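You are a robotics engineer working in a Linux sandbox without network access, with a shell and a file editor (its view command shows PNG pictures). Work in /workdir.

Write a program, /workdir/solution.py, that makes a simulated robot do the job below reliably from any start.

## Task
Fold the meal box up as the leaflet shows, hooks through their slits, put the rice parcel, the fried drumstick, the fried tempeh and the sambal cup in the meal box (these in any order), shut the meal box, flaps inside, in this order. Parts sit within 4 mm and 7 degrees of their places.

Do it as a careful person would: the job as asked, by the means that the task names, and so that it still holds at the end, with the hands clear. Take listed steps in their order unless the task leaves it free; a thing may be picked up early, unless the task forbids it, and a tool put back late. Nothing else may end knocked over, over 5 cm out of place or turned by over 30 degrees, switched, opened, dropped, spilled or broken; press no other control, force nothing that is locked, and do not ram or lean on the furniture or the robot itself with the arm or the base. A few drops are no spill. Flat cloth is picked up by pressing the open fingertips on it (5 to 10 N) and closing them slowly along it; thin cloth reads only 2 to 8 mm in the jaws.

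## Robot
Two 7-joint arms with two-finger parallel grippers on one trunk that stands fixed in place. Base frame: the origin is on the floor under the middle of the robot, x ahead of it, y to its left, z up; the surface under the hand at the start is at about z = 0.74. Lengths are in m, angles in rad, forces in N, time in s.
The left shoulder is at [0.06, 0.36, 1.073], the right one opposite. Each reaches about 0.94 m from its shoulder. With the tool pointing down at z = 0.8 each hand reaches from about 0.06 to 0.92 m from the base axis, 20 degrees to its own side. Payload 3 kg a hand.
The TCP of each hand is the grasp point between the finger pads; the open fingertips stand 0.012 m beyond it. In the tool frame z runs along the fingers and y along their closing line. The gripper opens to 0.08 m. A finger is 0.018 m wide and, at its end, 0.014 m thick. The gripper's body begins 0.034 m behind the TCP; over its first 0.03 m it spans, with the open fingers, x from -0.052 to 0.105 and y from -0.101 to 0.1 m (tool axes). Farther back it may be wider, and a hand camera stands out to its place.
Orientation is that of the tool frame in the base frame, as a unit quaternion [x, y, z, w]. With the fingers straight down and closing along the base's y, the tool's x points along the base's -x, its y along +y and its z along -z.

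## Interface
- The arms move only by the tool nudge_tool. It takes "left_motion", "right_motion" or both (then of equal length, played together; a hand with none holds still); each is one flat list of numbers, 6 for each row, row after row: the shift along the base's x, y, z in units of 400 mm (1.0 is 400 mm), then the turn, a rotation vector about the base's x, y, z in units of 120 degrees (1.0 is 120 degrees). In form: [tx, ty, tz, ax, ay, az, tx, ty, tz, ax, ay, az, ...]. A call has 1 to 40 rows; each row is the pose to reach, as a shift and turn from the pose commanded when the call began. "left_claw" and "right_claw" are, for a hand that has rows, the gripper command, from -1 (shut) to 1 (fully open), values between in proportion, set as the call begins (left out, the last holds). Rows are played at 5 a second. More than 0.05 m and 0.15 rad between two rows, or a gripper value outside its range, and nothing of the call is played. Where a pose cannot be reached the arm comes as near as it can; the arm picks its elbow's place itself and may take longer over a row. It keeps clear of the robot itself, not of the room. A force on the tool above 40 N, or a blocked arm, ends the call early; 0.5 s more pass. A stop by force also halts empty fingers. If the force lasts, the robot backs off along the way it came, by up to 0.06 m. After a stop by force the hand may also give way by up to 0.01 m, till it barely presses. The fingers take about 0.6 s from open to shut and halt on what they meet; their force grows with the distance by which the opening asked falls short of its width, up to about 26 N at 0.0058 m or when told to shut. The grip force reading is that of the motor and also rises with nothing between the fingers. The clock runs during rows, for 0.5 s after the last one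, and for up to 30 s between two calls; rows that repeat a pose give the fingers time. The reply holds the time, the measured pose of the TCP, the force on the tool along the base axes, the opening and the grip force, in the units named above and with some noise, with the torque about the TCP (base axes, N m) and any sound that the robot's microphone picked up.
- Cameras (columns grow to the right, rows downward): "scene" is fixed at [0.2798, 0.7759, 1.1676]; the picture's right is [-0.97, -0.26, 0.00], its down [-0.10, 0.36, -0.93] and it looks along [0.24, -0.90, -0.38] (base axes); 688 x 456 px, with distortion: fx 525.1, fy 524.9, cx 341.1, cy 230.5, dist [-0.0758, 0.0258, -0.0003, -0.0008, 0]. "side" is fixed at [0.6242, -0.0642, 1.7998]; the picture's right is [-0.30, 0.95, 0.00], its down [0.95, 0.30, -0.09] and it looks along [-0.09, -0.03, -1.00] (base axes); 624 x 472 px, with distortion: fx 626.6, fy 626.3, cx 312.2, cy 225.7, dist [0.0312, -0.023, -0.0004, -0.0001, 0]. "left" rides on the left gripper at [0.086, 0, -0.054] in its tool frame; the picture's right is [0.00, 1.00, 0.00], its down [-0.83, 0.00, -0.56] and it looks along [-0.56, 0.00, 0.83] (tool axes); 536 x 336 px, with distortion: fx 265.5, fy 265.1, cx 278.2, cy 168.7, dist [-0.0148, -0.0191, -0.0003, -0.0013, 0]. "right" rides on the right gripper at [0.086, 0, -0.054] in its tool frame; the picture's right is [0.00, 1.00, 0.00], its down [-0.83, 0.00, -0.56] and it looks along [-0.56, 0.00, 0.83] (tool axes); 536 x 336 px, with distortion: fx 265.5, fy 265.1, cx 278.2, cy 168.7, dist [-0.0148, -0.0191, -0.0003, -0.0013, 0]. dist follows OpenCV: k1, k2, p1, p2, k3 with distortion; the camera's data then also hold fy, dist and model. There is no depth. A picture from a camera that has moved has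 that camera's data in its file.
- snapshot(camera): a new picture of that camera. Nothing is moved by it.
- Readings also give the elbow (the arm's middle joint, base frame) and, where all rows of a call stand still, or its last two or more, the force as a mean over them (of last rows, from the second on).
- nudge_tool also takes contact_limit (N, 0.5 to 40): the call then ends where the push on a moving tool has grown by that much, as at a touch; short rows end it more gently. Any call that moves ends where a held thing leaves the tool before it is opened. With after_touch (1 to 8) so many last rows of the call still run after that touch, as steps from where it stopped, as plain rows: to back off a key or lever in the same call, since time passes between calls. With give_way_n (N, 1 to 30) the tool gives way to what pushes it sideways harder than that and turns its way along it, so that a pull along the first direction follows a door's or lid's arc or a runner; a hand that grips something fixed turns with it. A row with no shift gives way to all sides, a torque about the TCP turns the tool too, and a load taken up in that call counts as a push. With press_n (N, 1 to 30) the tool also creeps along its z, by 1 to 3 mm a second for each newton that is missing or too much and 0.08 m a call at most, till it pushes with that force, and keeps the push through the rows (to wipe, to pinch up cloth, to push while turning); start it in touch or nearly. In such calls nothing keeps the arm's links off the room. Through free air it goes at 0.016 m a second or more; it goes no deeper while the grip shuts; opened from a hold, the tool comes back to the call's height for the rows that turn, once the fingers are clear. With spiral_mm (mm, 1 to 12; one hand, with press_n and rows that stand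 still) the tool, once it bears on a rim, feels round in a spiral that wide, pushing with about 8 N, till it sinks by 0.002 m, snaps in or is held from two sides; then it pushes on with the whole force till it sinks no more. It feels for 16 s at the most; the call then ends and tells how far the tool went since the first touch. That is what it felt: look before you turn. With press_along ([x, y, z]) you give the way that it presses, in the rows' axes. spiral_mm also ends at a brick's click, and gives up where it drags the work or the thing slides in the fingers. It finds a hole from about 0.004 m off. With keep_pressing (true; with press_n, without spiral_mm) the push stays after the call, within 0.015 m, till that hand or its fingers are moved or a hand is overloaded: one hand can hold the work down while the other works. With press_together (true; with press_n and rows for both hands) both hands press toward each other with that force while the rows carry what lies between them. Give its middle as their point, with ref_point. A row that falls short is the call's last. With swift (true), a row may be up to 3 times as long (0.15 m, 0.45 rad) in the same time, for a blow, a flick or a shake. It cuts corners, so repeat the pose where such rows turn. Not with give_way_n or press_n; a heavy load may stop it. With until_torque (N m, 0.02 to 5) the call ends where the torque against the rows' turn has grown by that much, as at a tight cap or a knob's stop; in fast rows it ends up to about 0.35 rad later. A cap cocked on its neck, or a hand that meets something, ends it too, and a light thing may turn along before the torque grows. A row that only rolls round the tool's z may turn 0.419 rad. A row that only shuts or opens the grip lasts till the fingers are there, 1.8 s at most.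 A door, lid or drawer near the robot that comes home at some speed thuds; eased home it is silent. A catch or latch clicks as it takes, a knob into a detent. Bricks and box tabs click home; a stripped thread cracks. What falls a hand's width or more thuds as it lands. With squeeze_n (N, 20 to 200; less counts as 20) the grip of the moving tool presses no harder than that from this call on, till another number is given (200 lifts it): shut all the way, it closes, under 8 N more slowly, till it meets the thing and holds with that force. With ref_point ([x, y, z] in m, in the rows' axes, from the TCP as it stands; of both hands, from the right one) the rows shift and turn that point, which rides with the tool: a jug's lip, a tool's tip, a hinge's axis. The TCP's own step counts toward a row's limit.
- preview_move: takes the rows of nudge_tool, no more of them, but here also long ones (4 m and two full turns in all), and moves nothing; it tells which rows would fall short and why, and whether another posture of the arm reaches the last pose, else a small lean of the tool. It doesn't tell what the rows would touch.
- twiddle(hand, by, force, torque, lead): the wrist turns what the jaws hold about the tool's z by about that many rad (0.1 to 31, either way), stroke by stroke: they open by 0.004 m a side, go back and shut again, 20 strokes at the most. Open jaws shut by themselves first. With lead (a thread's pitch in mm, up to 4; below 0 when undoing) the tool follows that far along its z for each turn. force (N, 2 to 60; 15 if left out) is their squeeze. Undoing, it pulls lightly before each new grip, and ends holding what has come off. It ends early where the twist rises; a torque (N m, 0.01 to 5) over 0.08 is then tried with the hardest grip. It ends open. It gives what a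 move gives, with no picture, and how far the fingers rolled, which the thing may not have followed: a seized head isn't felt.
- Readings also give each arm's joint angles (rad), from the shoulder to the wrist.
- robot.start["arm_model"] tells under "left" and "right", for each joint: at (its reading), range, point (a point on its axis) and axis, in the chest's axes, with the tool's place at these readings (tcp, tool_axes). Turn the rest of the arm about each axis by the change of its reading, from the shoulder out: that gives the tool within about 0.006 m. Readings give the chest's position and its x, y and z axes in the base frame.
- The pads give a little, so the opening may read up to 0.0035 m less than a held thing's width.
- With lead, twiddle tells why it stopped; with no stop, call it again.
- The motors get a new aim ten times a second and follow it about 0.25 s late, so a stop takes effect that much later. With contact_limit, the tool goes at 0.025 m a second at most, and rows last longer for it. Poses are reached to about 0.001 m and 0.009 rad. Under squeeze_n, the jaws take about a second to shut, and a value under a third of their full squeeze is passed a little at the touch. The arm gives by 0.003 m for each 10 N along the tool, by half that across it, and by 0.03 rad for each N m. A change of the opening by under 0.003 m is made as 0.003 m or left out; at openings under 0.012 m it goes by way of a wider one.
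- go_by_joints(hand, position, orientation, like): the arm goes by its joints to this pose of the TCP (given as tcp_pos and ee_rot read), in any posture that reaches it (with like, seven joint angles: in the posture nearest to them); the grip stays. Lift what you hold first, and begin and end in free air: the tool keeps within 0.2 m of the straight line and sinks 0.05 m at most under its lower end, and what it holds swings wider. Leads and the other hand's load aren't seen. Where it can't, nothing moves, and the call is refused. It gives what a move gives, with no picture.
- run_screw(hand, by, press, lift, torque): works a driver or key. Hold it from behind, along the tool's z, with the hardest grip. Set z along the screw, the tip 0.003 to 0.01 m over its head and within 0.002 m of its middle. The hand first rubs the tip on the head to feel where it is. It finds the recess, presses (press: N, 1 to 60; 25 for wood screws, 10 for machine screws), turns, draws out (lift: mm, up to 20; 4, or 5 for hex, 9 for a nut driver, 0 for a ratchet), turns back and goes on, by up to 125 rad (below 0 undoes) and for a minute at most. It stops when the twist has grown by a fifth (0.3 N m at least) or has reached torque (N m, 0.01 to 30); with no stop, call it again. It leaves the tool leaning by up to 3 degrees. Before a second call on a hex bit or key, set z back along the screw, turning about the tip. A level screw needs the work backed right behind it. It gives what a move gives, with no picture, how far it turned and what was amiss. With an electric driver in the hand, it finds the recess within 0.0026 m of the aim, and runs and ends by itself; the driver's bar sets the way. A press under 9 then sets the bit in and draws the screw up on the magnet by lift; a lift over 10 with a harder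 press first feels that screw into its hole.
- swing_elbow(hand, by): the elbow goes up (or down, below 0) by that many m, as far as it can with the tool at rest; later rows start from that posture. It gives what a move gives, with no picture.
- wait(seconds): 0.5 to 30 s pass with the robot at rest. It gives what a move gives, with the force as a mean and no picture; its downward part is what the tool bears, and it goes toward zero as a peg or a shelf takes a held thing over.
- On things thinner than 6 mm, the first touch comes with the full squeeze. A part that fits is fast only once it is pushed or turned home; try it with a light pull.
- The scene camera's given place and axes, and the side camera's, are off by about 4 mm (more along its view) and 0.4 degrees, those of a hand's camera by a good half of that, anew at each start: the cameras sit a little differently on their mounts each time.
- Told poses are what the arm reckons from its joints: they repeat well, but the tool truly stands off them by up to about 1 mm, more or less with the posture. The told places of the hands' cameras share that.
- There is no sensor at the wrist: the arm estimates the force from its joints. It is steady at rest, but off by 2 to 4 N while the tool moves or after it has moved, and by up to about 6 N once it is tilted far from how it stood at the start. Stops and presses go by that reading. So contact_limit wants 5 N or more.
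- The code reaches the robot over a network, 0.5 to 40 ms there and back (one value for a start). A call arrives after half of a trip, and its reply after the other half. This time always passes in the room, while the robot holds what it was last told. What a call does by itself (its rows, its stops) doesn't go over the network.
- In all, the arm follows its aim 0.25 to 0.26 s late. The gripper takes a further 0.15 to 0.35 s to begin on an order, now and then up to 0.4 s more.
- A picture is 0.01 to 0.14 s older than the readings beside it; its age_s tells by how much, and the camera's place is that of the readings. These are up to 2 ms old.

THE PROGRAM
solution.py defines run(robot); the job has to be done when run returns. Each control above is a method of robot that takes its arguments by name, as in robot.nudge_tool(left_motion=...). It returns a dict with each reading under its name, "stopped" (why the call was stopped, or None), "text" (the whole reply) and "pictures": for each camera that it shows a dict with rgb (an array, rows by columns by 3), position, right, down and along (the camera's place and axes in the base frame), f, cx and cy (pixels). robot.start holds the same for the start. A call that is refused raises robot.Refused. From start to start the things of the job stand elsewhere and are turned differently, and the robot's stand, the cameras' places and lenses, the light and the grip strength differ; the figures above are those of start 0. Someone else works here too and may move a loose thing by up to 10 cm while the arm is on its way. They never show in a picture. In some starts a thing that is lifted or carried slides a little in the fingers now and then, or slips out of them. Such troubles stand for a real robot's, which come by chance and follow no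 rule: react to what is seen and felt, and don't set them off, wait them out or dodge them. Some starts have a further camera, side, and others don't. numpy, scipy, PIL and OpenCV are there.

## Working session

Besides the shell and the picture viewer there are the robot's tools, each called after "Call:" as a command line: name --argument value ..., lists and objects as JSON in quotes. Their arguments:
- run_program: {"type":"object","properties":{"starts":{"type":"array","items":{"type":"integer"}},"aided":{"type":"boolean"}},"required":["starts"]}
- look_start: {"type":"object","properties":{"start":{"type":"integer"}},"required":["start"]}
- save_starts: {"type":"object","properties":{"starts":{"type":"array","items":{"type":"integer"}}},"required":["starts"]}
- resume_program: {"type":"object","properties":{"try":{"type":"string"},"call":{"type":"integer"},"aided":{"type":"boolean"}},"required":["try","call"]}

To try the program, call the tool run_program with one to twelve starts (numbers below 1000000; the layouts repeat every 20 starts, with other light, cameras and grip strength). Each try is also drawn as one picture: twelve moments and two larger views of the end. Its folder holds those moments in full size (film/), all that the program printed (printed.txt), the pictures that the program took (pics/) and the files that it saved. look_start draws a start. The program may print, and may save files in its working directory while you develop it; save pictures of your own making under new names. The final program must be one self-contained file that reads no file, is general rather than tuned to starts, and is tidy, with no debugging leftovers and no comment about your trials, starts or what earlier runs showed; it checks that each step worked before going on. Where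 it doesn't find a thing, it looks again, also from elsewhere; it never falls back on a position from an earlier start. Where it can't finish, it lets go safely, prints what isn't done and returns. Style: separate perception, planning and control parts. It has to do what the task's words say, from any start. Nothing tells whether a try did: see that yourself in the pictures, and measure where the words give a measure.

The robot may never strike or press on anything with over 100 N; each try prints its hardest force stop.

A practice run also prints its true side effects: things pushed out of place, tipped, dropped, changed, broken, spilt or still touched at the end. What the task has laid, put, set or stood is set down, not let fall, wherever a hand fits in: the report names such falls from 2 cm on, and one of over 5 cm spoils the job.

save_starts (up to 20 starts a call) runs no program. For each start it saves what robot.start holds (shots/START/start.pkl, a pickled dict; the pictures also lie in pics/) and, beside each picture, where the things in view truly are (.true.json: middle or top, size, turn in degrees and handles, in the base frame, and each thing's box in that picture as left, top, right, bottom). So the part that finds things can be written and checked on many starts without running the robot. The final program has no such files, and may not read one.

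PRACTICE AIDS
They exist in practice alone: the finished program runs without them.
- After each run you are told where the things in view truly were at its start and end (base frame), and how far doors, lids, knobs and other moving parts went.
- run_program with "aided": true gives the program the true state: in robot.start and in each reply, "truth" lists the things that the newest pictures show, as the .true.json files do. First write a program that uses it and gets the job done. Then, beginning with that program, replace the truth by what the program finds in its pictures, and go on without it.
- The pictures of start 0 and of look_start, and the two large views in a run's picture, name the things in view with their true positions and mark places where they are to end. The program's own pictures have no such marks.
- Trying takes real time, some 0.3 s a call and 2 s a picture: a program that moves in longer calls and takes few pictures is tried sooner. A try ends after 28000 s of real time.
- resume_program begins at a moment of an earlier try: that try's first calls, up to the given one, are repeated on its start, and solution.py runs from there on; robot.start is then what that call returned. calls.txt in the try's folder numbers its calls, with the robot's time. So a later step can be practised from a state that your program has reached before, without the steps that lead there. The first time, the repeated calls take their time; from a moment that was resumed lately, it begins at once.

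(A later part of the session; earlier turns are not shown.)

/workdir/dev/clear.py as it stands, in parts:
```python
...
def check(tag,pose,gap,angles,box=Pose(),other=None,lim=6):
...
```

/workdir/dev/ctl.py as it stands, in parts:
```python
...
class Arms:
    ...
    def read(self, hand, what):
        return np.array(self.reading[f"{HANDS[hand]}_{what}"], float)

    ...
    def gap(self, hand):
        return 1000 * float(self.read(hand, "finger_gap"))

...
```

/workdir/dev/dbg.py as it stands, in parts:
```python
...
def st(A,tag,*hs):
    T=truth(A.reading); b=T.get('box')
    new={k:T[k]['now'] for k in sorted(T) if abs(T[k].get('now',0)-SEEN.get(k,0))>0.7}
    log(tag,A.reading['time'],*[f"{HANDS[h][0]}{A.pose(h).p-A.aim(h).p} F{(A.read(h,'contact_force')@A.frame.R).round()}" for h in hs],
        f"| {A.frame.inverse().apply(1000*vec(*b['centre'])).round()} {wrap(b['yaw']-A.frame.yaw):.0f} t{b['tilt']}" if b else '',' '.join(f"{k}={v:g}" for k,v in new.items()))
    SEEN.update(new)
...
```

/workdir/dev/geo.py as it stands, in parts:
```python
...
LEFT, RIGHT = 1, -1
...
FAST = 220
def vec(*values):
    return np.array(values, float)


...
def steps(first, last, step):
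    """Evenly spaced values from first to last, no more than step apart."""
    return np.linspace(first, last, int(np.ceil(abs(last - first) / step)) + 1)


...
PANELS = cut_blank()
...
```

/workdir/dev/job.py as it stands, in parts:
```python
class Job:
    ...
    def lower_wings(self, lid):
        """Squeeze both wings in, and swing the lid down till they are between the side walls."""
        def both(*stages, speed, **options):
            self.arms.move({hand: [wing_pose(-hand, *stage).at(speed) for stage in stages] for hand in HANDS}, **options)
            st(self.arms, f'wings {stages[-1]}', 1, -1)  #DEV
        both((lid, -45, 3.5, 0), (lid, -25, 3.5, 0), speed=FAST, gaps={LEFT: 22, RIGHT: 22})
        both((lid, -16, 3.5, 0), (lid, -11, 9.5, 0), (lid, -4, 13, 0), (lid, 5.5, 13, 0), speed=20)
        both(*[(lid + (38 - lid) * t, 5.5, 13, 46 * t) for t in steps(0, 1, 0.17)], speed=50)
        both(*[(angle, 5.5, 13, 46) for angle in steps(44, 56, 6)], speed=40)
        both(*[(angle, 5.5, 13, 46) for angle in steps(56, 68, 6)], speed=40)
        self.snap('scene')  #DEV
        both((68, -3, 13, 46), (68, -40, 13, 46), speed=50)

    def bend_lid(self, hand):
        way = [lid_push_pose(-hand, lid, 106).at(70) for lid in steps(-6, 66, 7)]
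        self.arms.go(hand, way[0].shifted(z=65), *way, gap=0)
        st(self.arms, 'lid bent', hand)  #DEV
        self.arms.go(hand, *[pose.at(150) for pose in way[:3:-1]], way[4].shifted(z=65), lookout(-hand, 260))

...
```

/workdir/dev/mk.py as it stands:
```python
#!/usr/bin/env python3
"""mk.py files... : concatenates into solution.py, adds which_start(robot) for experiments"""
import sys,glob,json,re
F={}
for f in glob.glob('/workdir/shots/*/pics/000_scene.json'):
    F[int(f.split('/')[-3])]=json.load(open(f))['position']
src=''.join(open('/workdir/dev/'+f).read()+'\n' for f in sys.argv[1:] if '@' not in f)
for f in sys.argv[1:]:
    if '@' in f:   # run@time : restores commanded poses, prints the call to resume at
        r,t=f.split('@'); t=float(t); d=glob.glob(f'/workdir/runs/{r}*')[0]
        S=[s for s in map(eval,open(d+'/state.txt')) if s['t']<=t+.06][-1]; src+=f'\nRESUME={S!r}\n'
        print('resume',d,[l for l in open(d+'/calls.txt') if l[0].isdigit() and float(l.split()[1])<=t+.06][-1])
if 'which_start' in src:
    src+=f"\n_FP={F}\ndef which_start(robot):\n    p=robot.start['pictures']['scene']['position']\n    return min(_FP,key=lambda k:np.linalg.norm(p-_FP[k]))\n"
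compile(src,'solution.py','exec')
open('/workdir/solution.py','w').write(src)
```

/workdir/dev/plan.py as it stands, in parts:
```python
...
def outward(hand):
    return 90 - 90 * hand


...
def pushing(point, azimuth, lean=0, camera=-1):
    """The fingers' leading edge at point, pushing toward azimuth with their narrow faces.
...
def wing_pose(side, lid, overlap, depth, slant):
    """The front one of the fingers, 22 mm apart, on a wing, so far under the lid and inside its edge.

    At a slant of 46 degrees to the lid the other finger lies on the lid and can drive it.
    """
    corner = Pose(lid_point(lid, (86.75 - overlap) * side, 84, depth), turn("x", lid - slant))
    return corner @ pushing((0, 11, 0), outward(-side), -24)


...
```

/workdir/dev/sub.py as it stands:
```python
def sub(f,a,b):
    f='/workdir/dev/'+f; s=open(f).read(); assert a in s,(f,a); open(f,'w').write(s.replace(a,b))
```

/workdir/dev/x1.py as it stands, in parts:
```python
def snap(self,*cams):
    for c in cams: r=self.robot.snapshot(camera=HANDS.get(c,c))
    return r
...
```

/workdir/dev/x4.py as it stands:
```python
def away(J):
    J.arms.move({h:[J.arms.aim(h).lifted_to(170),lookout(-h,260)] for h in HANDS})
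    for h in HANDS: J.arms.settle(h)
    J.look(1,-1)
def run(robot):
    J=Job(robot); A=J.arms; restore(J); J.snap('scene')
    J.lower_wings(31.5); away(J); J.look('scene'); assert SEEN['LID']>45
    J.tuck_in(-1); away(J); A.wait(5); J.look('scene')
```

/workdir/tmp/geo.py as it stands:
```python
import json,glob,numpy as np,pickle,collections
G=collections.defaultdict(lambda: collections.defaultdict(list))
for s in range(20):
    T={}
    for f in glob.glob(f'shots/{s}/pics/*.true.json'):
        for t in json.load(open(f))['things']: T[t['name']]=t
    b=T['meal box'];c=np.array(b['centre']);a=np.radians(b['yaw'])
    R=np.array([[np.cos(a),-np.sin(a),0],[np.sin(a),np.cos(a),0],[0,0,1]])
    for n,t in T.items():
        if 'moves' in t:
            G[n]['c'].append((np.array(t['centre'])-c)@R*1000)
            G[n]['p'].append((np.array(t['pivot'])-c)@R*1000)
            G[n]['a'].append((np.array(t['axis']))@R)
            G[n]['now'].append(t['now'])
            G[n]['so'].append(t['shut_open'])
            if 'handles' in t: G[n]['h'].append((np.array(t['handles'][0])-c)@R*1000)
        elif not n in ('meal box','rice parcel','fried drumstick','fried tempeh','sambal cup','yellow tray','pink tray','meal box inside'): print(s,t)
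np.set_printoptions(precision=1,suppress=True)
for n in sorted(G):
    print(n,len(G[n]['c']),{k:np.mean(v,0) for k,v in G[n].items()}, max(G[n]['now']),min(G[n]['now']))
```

```bash
cd /workdir && dev/L 1
```

```text
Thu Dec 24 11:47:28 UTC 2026
== /workdir/runs/032_start0
wings (31.5, -25, 3.5, 0) 457.4 l[0.6 0.  0.3] F[-0. -0. -1.] r[ 0.5 -0.3 -0.1] F[ 2. -2. -1.] | [0. 0. 1.] -0 t0 BLH=88.4 BLT=88 BRT=88.2 FLT=88 LID=32.5 LW=91.2 LWG=33.2 RW=89.6 RWG=33.3 TF=34.5
wings (31.5, 5.5, 13, 0) 460.6 l[ 0.5 -0.2 -0.2] F[-1.  0. -0.] r[ 0.4  0.1 -0.1] F[ 1. -3. -2.] | [2. 3. 2.] 2 t1 FRT=90.1 LID=29.1 LWG=45.4 RWG=84.2
wings (np.float64(38.0), 5.5, 13, np.float64(46.0)) 463.4 l[0.2 1.  3. ] F[-1.  1.  6.] r[-0.4  0.4  0.6] F[-1. -3. -1.] | [-13.  -3.   1.] 4 t0 LID=33.6 LWG=43.2 RWG=42.2
wings (np.float64(56.0), 5.5, 13, 46) 465.1 l[0.3 0.8 5.7] F[-1. -1. 10.] r[-0.3 -0.2 -0.1] F[-1. -2. -2.] | [-13.  -3.   1.] 3 t0 LID=51.7 RWG=43.8
wings (np.float64(68.0), 5.5, 13, 46) 466.7 l[0.5 1.6 5.3] F[-2. -2.  9.] r[-0.6  0.6 -0.1] F[ 2. -2. -1.] | [-14.  -3.   3.] 3 t2 LID=66.6 RWG=40.4
wings (68, -40, 13, 46) 468.8 l[2.5 1.6 4.3] F[ 3. -1.  8.] r[-0.2  0.3  0.3] F[ 2. -2. -1.] | [-56.  -3.   1.] 1 t0 FW=88.6 LID=65.4
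   !! stopped in row 2 (left hand): the held thing left the tool; the commanded pose is now the measured one
```

```bash
cd /workdir && python3 - <<'E'
exec(open('dev/sub.py').read())
s=open('dev/job.py').read(); a=s.index('        both((lid, -45'); b=s.index('    def bend_lid')
s=s[:a]+'''        both((lid, -45, 4, 20), (lid, -25, 4, 20), speed=FAST, gaps={LEFT: 19, RIGHT: 19})
        both((lid, -16, 4, 20), (lid, -11, 10, 20), (lid, -4, 13, 20), (lid, 1, 13, 20), (lid, 6, 15, 20), speed=20)
        both(*[(lid + (38 - lid) * t, 6, 15 - 2.5 * t, 20 + 19 * t) for t in steps(0, 1, 0.25)], speed=50)
        both(*[(angle, 6, 12.5, 39) for angle in steps(44, 56, 6)], speed=40)
        both(*[(angle, 6, 12.5, 39) for angle in steps(56, 68, 6)], speed=40)
        self.snap('scene')  #DEV
        both((68, -3, 12.5, 39), (68, -40, 12.5, 39), speed=50)

'''+s[b:]
open('dev/job.py','w').write(s)
sub('plan.py','pushing((0, 11, 0), outward(-side), -24)','pushing((0, 9.5, 0), outward(-side), -24)')
sub('plan.py','22 mm apart','19 mm apart'); sub('plan.py','slant of 46','slant of 39')
sub('job.py',"st(self.arms, f'wings {stages[-1]}', 1, -1)","st(self.arms, f'wings {vec(*stages[-1])} {self.arms.gap(1):.1f} {self.arms.gap(-1):.1f}', 1, -1)")
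E
python3 dev/mk.py geo.py dbg.py plan.py ctl.py job.py x1.py x4.py 030@455.5
cat > tmp/c2.py <<'E'
exec(open('/workdir/dev/clear.py').read())
def ang(l,w,t):
    a={n:90 for n in PANELS}; a['wall',1]=89; a['lid']=l+1; a['tuck']=t; a['wing',1]=a['wing',-1]=w; return a
for w,*a in((34,29,-16,4,20),(90,29,0,13,20),(112,29,6,15,20),(115,68,6,12.5,39)): check(f'wing{a}',wing_pose(1,*a),19,ang(a[0],w,35))
E
python3 tmp/c2.py
```

```text
resume /workdir/runs/030_start0 264 455.5 s nudge_tool

wing[29, -16, 4, 20] tip1-('wing', 1) -1.8
wing[29, 0, 13, 20] tip1-('wing', 1) -0.1; fin1-('wing', 1) 4.4; tip-1-lid 3.1; tip-1-('wing', 1) 3.1
wing[29, 6, 15, 20] tip1-('wing', 1) -0.1; fin1-lid 4.9; fin1-('wing', 1) 2.1; tip-1-lid 1.1; tip-1-('wing', 1) 1.0
wing[68, 6, 12.5, 39] tip1-lid 1.6; tip1-('wing', 1) -0.2; fin1-lid 0.7; fin1-('wing', 1) 0.6; tip-1-lid 0.2; tip-1-('wing', 1) -0.1
```

Call:
resume_program --try "030_start0" --call 264 --aided true

```text
start 0: the program crashed; ended at 470 s after 13 calls; force stops 0; side effects: none; picture: runs/033_start0/film.png
truly, at the start (base frame, m): meal box middle [0.578, -0.067, 0.741], turned 86.0 degrees; rice parcel middle [0.559, -0.395, 0.76], turned 132.0 degrees; meal box inside top [0.578, -0.067, 0.741], turned 86.0 degrees; fried drumstick middle [0.51, 0.307, 0.759], turned 94.0 degrees; fried tempeh middle [0.601, 0.321, 0.753], turned 80.0 degrees; sambal cup middle [0.626, -0.327, 0.757], turned 136.0 degrees; yellow tray middle [0.536, 0.32, 0.746], turned 86.0 degrees; meal box back left hook middle [0.493, -0.196, 0.741], turned to 0.0 degrees (shut 90.0, open 0.0); meal box back right hook middle [0.511, 0.073, 0.741], turned to 0.0 degrees (shut 90.0, open 0.0); meal box back left corner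 tab middle [0.486, -0.169, 0.741], turned to 0.0 degrees (shut 90.0, open 0.0); meal box left lid wing middle [0.399, -0.15, 0.741], turned to 0.0 degrees (shut 90.0, open 0.0); meal box back right corner tab middle [0.5, 0.048, 0.741], turned to 0.0 degrees (shut 90.0, open 0.0); meal box left wall middle [0.57, -0.184, 0.741], turned to 0.0 degrees (shut 90.0, open 0.0); meal box right wall middle [0.586, 0.05, 0.741], turned to 0.0 degrees (shut 90.0, open 0.0); meal box right lid wing middle [0.412, 0.04, 0.741], turned to 0.0 degrees (shut 90.0, open 0.0); pink tray middle [0.587, -0.366, 0.746], turned 136.0 degrees
truly, at the end (base frame, m): meal box middle [0.516, 0.005, 0.741], turned -90.0 degrees; rice parcel middle [0.533, -0.042, 0.757], turned 99.0 degrees; meal box inside top [0.516, 0.005, 0.741], turned -90.0 degrees; fried drumstick middle [0.51, 0.062, 0.756], turned -83.0 degrees; fried tempeh middle [0.489, 0.017, 0.75], turned 179.0 degrees; sambal cup middle [0.382, -0.053, 0.753], turned 89.0 degrees; meal box left lid wing middle [0.536, 0.095, 0.841], turned to 61.8 degrees (shut 90.0, open 0.0); meal box right lid wing middle [0.537, -0.085, 0.841], turned to 64.4 degrees (shut 90.0, open 0.0); meal box tuck flap middle [0.499, 0.005, 0.899], turned to 34.5 degrees (shut 90.0, open 0.0); meal box lid middle [0.543, 0.005, 0.846], turned to 34.5 degrees (shut 90.0, open 0.0); meal box right wall middle [0.517, -0.084, 0.77], turned to 89.6 degrees (shut 90.0, open 0.0); meal box left wall middle [0.515, 0.092, 0.77], turned to 90.9 degrees (shut 90.0, open 0.0); meal box back left corner tab middle [0.555, 0.096, 0.768], turned to 87.9 degrees (shut 90.0, open 0.0); meal box back right corner tab middle [0.557, -0.086, 0.768], turned to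 88.1 degrees (shut 90.0, open 0.0); meal box front left corner tab middle [0.475, 0.095, 0.768], turned to 87.9 degrees (shut 90.0, open 0.0); meal box front right corner tab middle [0.477, -0.086, 0.768], turned to 90.0 degrees (shut 90.0, open 0.0)
truly, parts that move: meal box back left hook turns from 90 (shut) to 0 (open) degrees: 0 at the start, 0 to 88.4 on the way, 88.4 at the end; meal box back right hook turns from 90 (shut) to 0 (open) degrees: 0 at the start, 0 to 0 on the way, 0 at the end; meal box back left corner tab turns from 90 (shut) to 0 (open) degrees: 0 at the start, 0 to 88 on the way, 87.9 at the end; meal box left lid wing turns from 90 (shut) to 0 (open) degrees: 0 at the start, 0 to 111.4 on the way, 61.8 at the end; meal box back right corner tab turns from 90 (shut) to 0 (open) degrees: 0 at the start, 0 to 88.2 on the way, 88.1 at the end; meal box left wall turns from 90 (shut) to 0 (open) degrees: 0 at the start, 0 to 91.2 on the way, 90.9 at the end; meal box right wall turns from 90 (shut) to 0 (open) degrees: 0 at the start, 0 to 89.6 on the way, 89.6 at the end; meal box right lid wing turns from 90 (shut) to 0 (open) degrees: 0 at the start, 0 to 114.2 on the way, 64.4 at the end
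Traceback (most recent call last):
  File "solution.py", line 717, in run
    J.lower_wings(31.5); away(J); J.look('scene'); assert SEEN['LID']>45
                                                          ^^^^^^^^^^^^^^
AssertionError
```

```bash
cd /workdir && dev/L 1
```

```text
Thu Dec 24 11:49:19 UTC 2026
== /workdir/runs/033_start0
wings [ 31.5 -25.    4.   20. ] 18.7 19.1 457.9 l[ 0.   0.  -0.2] F[-2.  1. -1.] r[ 0.6 -0.3  0.3] F[ 0. -3. -2.] | [0. 0. 1.] -0 t0 BLH=88.4 BLT=88 BRT=88.2 FLT=88 FRT=90.1 LID=32.5 LW=91.2 LWG=33.2 RW=89.6 RWG=33.3
wings [31.5  6.  15.  20. ] 19.1 19.1 460.6 l[-0.1  0.1  0.2] F[-3.  0. -0.] r[ 0.4 -0.1  0.4] F[ 1. -2. -1.] | [0. 0. 1.] 1 t0 LID=31.1 LWG=107.5 RWG=108.8 TF=34.5
wings [38.   6.  12.5 39. ] 19.1 19.1 462.1 l[0.3 0.4 0.6] F[-2.  0. -1.] r[1.5 0.6 0.1] F[ 2. -2.  0.] | [-0. -1.  1.] 1 t0 LID=37.4 LWG=111.4 RWG=109.6
wings [56.   6.  12.5 39. ] 19.1 19.1 464.6 l[-0.6  0.2  0.5] F[-3.  1.  0.] r[0.4 0.  0.4] F[ 2. -2. -1.] | [-0. -3.  1.] 1 t0 LID=54.8 LWG=109.3 RWG=113.8
wings [68.   6.  12.5 39. ] 19.1 19.1 466.1 l[-0.6  0.6  0.3] F[-1. -0.  0.] r[0.3 0.7 0.1] F[ 3. -2. -2.] | [-0. -4.  1.] 1 t0 LID=66.9 LWG=107.8
wings [ 68.  -40.   12.5  39. ] 18.7 19.1 467.7 l[0.6 0.3 0.1] F[ 0.  1. -1.] r[ 0.1  0.6 -0.3] F[ 1. -2. -0.] | [-0. -4.  1.] -0 t0 LID=34.5 LWG=61.8 RWG=64.4
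look [516.   5. 740.] -89.5 470.0 | [0. 0. 1.] -0 t0 
look [516.   5. 740.] -89.5 470.0 | [0. 0. 1.] -0 t0 
```

```bash
cd /workdir && ls dev runs | head -100
```

```text
dev:
L
clear.py
ctl.py
dbg.py
fake.py
geo.py
job.py
mk.py
old
plan.py
sub.py
util.py
x1.py
x2.py
x3.py
x4.py
x5.py

runs:
002_start15
003_start15
004_start19
005_start19
006_start19
007_start19
008_start19
008_start39
010_start0
010_start19
010_start39
010_start59
011_start0
011_start19
011_start39
012_start0
013_start0
013_start20
013_start40
014_start0
014_start20
014_start40
015_start0
015_start20
015_start40
015_start60
016_start0
016_start20
016_start40
017_start19
017_start39
017_start59
018_start19
019_start0
019_start1
019_start10
020_start0
021_start0
022_start0
023_start0
024_start0
025_start0
026_start0
027_start0
028_start0
029_start0
030_start0
031_start0
032_start0
033_start0
```

```bash
cd /workdir/dev && cat geo.py plan.py
```

```text
import cv2
import numpy as np
from scipy import ndimage
from scipy.spatial.transform import Rotation

# ======================================================================================
# Geometry. Lengths are in mm and angles in degrees throughout.
# ======================================================================================

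LEFT, RIGHT = 1, -1
HANDS = {LEFT: "left", RIGHT: "right"}
FAST = 220


def vec(*values):
    return np.array(values, float)


def sin(angle):
    return np.sin(np.radians(angle))


def cos(angle):
    return np.cos(np.radians(angle))


def heading(v):
    return np.degrees(np.arctan2(v[1], v[0]))


def wrap(angle, period=360):
    return (angle + period / 2) % period - period / 2


def turn(axis, angle):
    return Rotation.from_euler(axis, angle, degrees=True).as_matrix()


def steps(first, last, step):
    """Evenly spaced values from first to last, no more than step apart."""
    return np.linspace(first, last, int(np.ceil(abs(last - first) / step)) + 1)


class Pose:
    """A rigid placement. As a waypoint it also holds the speed (mm/s) at which it is approached."""

    def __init__(self, p=(0, 0, 0), R=np.eye(3), speed=FAST):
        self.p, self.R, self.speed = np.array(p, float), R, speed

    def __matmul__(self, other):
        return Pose(self.apply(other.p), self.R @ other.R, other.speed)

    def apply(self, points):
        return np.asarray(points, float) @ self.R.T + self.p

    def inverse(self):
        return Pose(-self.p @ self.R, self.R.T)

    def shifted(self, x=0, y=0, z=0):
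        return Pose(self.p + (x, y, z), self.R)

    def lifted_to(self, z):
        return self.shifted(z=max(0, z - self.p[2]))

    def at(self, speed):
        return Pose(self.p, self.R, speed)

    @property
    def yaw(self):
        return heading(self.R[:, 0])


def flat_pose(x, y, z, yaw):
    return Pose((x, y, z), turn("z", yaw))


# The box frame lies on the table under the middle of the floor, with y toward the lid and z up.
CARD = 1.5
FRONT, BACK = -1, 1


class Panel:
    """A piece of the blank. Its crease frame has x across the panel, y along the crease and z inside."""

    def __init__(self, parent, hinge, outward, outline, slits=()):
        self.parent = parent
        self.crease = flat_pose(*hinge, CARD / 2, outward)
        self.outline = np.array(outline, float)
        self.slits = [np.array(slit, float) for slit in slits]
        self.length = np.max((self.outline - hinge) @ self.crease.R[:2, 0])

    def fold(self, angle):
        """The motion that takes the panel from flat to folded, with its parent lying flat."""
        return self.crease @ Pose(R=turn("y", -angle)) @ self.crease.inverse()


def rectangle(x0, x1, y0, y1):
    return [(x0, y0), (x1, y0), (x1, y1), (x0, y1)]


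def cut_blank():
    tab = vec((90.3, 62), (130.3, 62), (130.3, 92), (120, 105), (109, 112), (90.3, 113))
    hook = vec((130.3, 66), (135, 66), (141.5, 72), (141.5, 81), (135, 87), (130.3, 87))
    wing = vec((86, 118), (108, 137), (108, 209), (86, 227))
    tuck = [(82, 230.5), (79, 245), (64, 258.5), (-64, 258.5), (-79, 245), (-82, 230.5)]
    panels = {"floor": Panel(None, (0, 0), 0, rectangle(-88, 88, -58, 58))}
    for end in (FRONT, BACK):
        panels["wall", end] = Panel("floor", (0, 58 * end), 90 * end, rectangle(-90.3, 90.3, 58 * end, 116 * end))
    panels["lid"] = Panel(("wall", BACK), (0, 116), 90, rectangle(-86, 86, 116, 230.5))
    panels["tuck"] = Panel("lid", (0, 230.5), 90, tuck)
    for side in HANDS:
        outward = 90 - 90 * side
        slits = [rectangle(96 * side, 119 * side, 12.5 * end, 19.5 * end) for end in (FRONT, BACK)]
        panels["side", side] = Panel("floor", (88 * side, 0), outward,
                                     rectangle(88 * side, 146 * side, -57.5, 57.5), slits)
        panels["wing", side] = Panel("lid", (86 * side, 0), outward, wing * (side, 1))
        for end in (FRONT, BACK):
            panels["tab", side, end] = Panel(("wall", end), (90.3 * side, 0), outward, tab * (side, end))
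            panels["hook", side, end] = Panel(("tab", side, end), (130.3 * side, 0), outward, hook * (side, end))
    return panels


PANELS = cut_blank()


def panel_poses(angles):
    """For each panel, the motion from its place in the flat blank to its place at these fold angles."""
    poses = {"floor": Pose()}
    for name, panel in PANELS.items():
        if panel.parent:
            poses[name] = poses[panel.parent] @ panel.fold(angles.get(name, 0))
    return poses

# ======================================================================================
# Planning. With the lid toward the robot, the side x > 0 of the box is the left hand's,
# so a hand's number (+1 or -1) also names its side.
# ======================================================================================

TABLE = 740
TIP = 12
FINGER_HALF_WIDTH = 9
POINTING_DOWN = np.diag([1.0, -1.0, -1.0])


def hand_axes(azimuth, pitch=0):
    """Fingers down with the camera toward azimuth, then pitched so that the camera sinks."""
    return turn("z", azimuth) @ turn("y", pitch) @ POINTING_DOWN


def outward(hand):
    return 90 - 90 * hand


def bearing(hand, point):
    return heading(point[:2] - vec(60, 360 * hand))


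def wrist_turn(hand, pose):
    """Roughly how far the last joint is from the middle of its range, for a pose in the base frame."""
    _, _, z, w = Rotation.from_matrix(pose.R @ POINTING_DOWN).as_quat()
    return wrap(2 * heading((w, z)) - 180 + 45 * hand - bearing(hand, pose.p))


def interpolate(hand, start, way):
    """Rows of allowed size through base-frame waypoints, turning the way round that the wrist can."""
    rows = []
    for goal in way:
        twist = wrist_turn(hand, goal) - wrist_turn(hand, start) + bearing(hand, goal.p) - bearing(hand, start.p)
        tilt = Rotation.from_matrix(turn("z", -twist) @ goal.R @ start.R.T).as_rotvec()
        need = max(np.linalg.norm(goal.p - start.p) / (goal.speed / 5),
                   (abs(np.radians(twist)) + np.linalg.norm(tilt)) / 0.145)
        count = max(1, int(np.ceil(need - 1e-6)))
        for t in np.arange(1, count + 1) / count:
            axes = turn("z", twist * t) @ Rotation.from_rotvec(tilt * t).as_matrix() @ start.R
            rows.append(Pose(start.p + (goal.p - start.p) * t, axes))
        start = goal
    return rows or [start]


def pushing(point, azimuth, lean=0, camera=-1):
    """The fingers' leading edge at point, pushing toward azimuth with their narrow faces.

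    A positive lean puts the wrist ahead of the fingertips. The camera leads (+1) or trails (-1).
    """
    axes = hand_axes(azimuth + 90 - 90 * camera, camera * lean)
    return Pose(vec(*point) - axes @ (FINGER_HALF_WIDTH * camera, 0, TIP), axes)


def lookout(hand, height=200):
    return Pose((170 * hand, 0, height), hand_axes(outward(hand), 10))


class Crease:
    """Finger poses for folding a panel whose parent lies flat, at one place along its crease."""

    def __init__(self, name, place, lean=0, camera=-1):
        panel = PANELS[name]
        self.frame, self.length, self.lean, self.camera = panel.crease, panel.length, lean, camera
        self.along = place * np.sum(panel.crease.R[:, 1])

    def edge(self, out, up, lean=None):
        """The leading edge so far out from the crease and so far above the table."""
        lean = self.lean if lean is None else lean
        return self.frame @ pushing((out, self.along, up - CARD / 2), 180, lean, self.camera)

    def on_face(self, radius, angle, rise=0, lean=None):
        """The leading edge on the outer face of the panel folded to angle."""
        half = CARD / 2
        return self.edge(radius * cos(angle) + half * sin(angle),
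                         radius * sin(angle) - half * cos(angle) + half + rise, lean)


def corner_pose(side, angle, slack, deeper=0):
    """One open finger behind the front wall and the other on its tab, folded to angle."""
    gap, radius, height = 60, 27, 34
    along, normal = vec(side * cos(angle), sin(angle)), vec(side * sin(angle), -cos(angle))
    on_tab = vec(side * 90.3, -58) + radius * along + (CARD / 2 - deeper) * normal
    wall_y = -58 - CARD / 2 - slack
    on_wall = vec(on_tab[0] - side * np.sqrt(gap ** 2 - (on_tab[1] - wall_y) ** 2), wall_y)
    return pushing((*(on_tab + on_wall) / 2, height), heading(on_tab - on_wall) + 90 * side, -10, 1)


def tipping_pose(hand, angle):
    """The grip on a side wall with the box rolled about the crease of its back wall."""
    axes = hand_axes(90, -45)
    return PANELS["wall", BACK].fold(-angle) @ Pose(vec(87.5 * hand, -4, 46) - axes @ (0, 0, TIP), axes)


def tipped_tab_pose(hand, deeper):
    """One of the open fingers on a back tab while the box lies on its back wall."""
    return pushing((hand * (91 - deeper), 35, 30), outward(-hand), -22)


def upright_tab_pose(hand, end, deeper):
    """One of the fingers, 20 mm open, on a tab of the upright box, with the hand clear of the wing."""
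    return pushing((hand * (91 - deeper), 19 * end, 42), outward(-hand), -31)


def lid_point(angle, x, along, inward):
    """A point given from the lid's crease, with the lid so far forward of upright."""
    return vec(x, 59 - along * sin(angle) - inward * cos(angle), 58.75 + along * cos(angle) - inward * sin(angle))


def tuck_grip_pose(side, lid, tuck):
    """The jaws on the tuck flap, just above its crease."""
    grip = Pose((20 * side, 0, TIP + 5), hand_axes(outward(side)))
    return Pose(lid_point(lid, 0, 114.5, 0), turn("x", lid + tuck)) @ grip


def backing_pose(side, clear):
    """A corner of the shut fingers behind the middle of the back wall."""
    return pushing((-13 * side, 64.5 + clear, 46), -90 - 20 * side, -32)


def lid_push_pose(side, lid, along, x=0):
    """The shut fingers on the outside of the lid."""
    return Pose(lid_point(lid, x, along, -CARD / 2) + (0, 14, TIP), hand_axes(outward(side)))


def wing_pose(side, lid, overlap, depth, slant):
    """The front one of the fingers, 19 mm apart, on a wing, so far under the lid and inside its edge.

    At a slant of 39 degrees to the lid the other finger lies on the lid and can drive it.
    """
    corner = Pose(lid_point(lid, (86.75 - overlap) * side, 84, depth), turn("x", lid - slant))
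    return corner @ pushing((0, 9.5, 0), outward(-side), -24)


def tucking_pose(side, lid, tuck, roll=None):
    """One finger on the lid and the other on the tuck flap; or, with roll given, the second one off it."""
    gap, radius = 34, 17
    along = 114.5 + radius * cos(tuck) + CARD / 2 * sin(tuck)
    drop = radius * sin(tuck) + CARD / 2 * (1 - cos(tuck))
    if roll is None:
        roll = lid - 90 + np.degrees(np.arcsin(drop / gap))
    axes = turn("x", roll) @ hand_axes(outward(side))
    on_lid = lid_point(lid, 0, along - np.sqrt(gap ** 2 - drop ** 2), -CARD / 2)
    return Pose(on_lid + turn("x", roll) @ (0, -gap / 2, TIP), axes)
```

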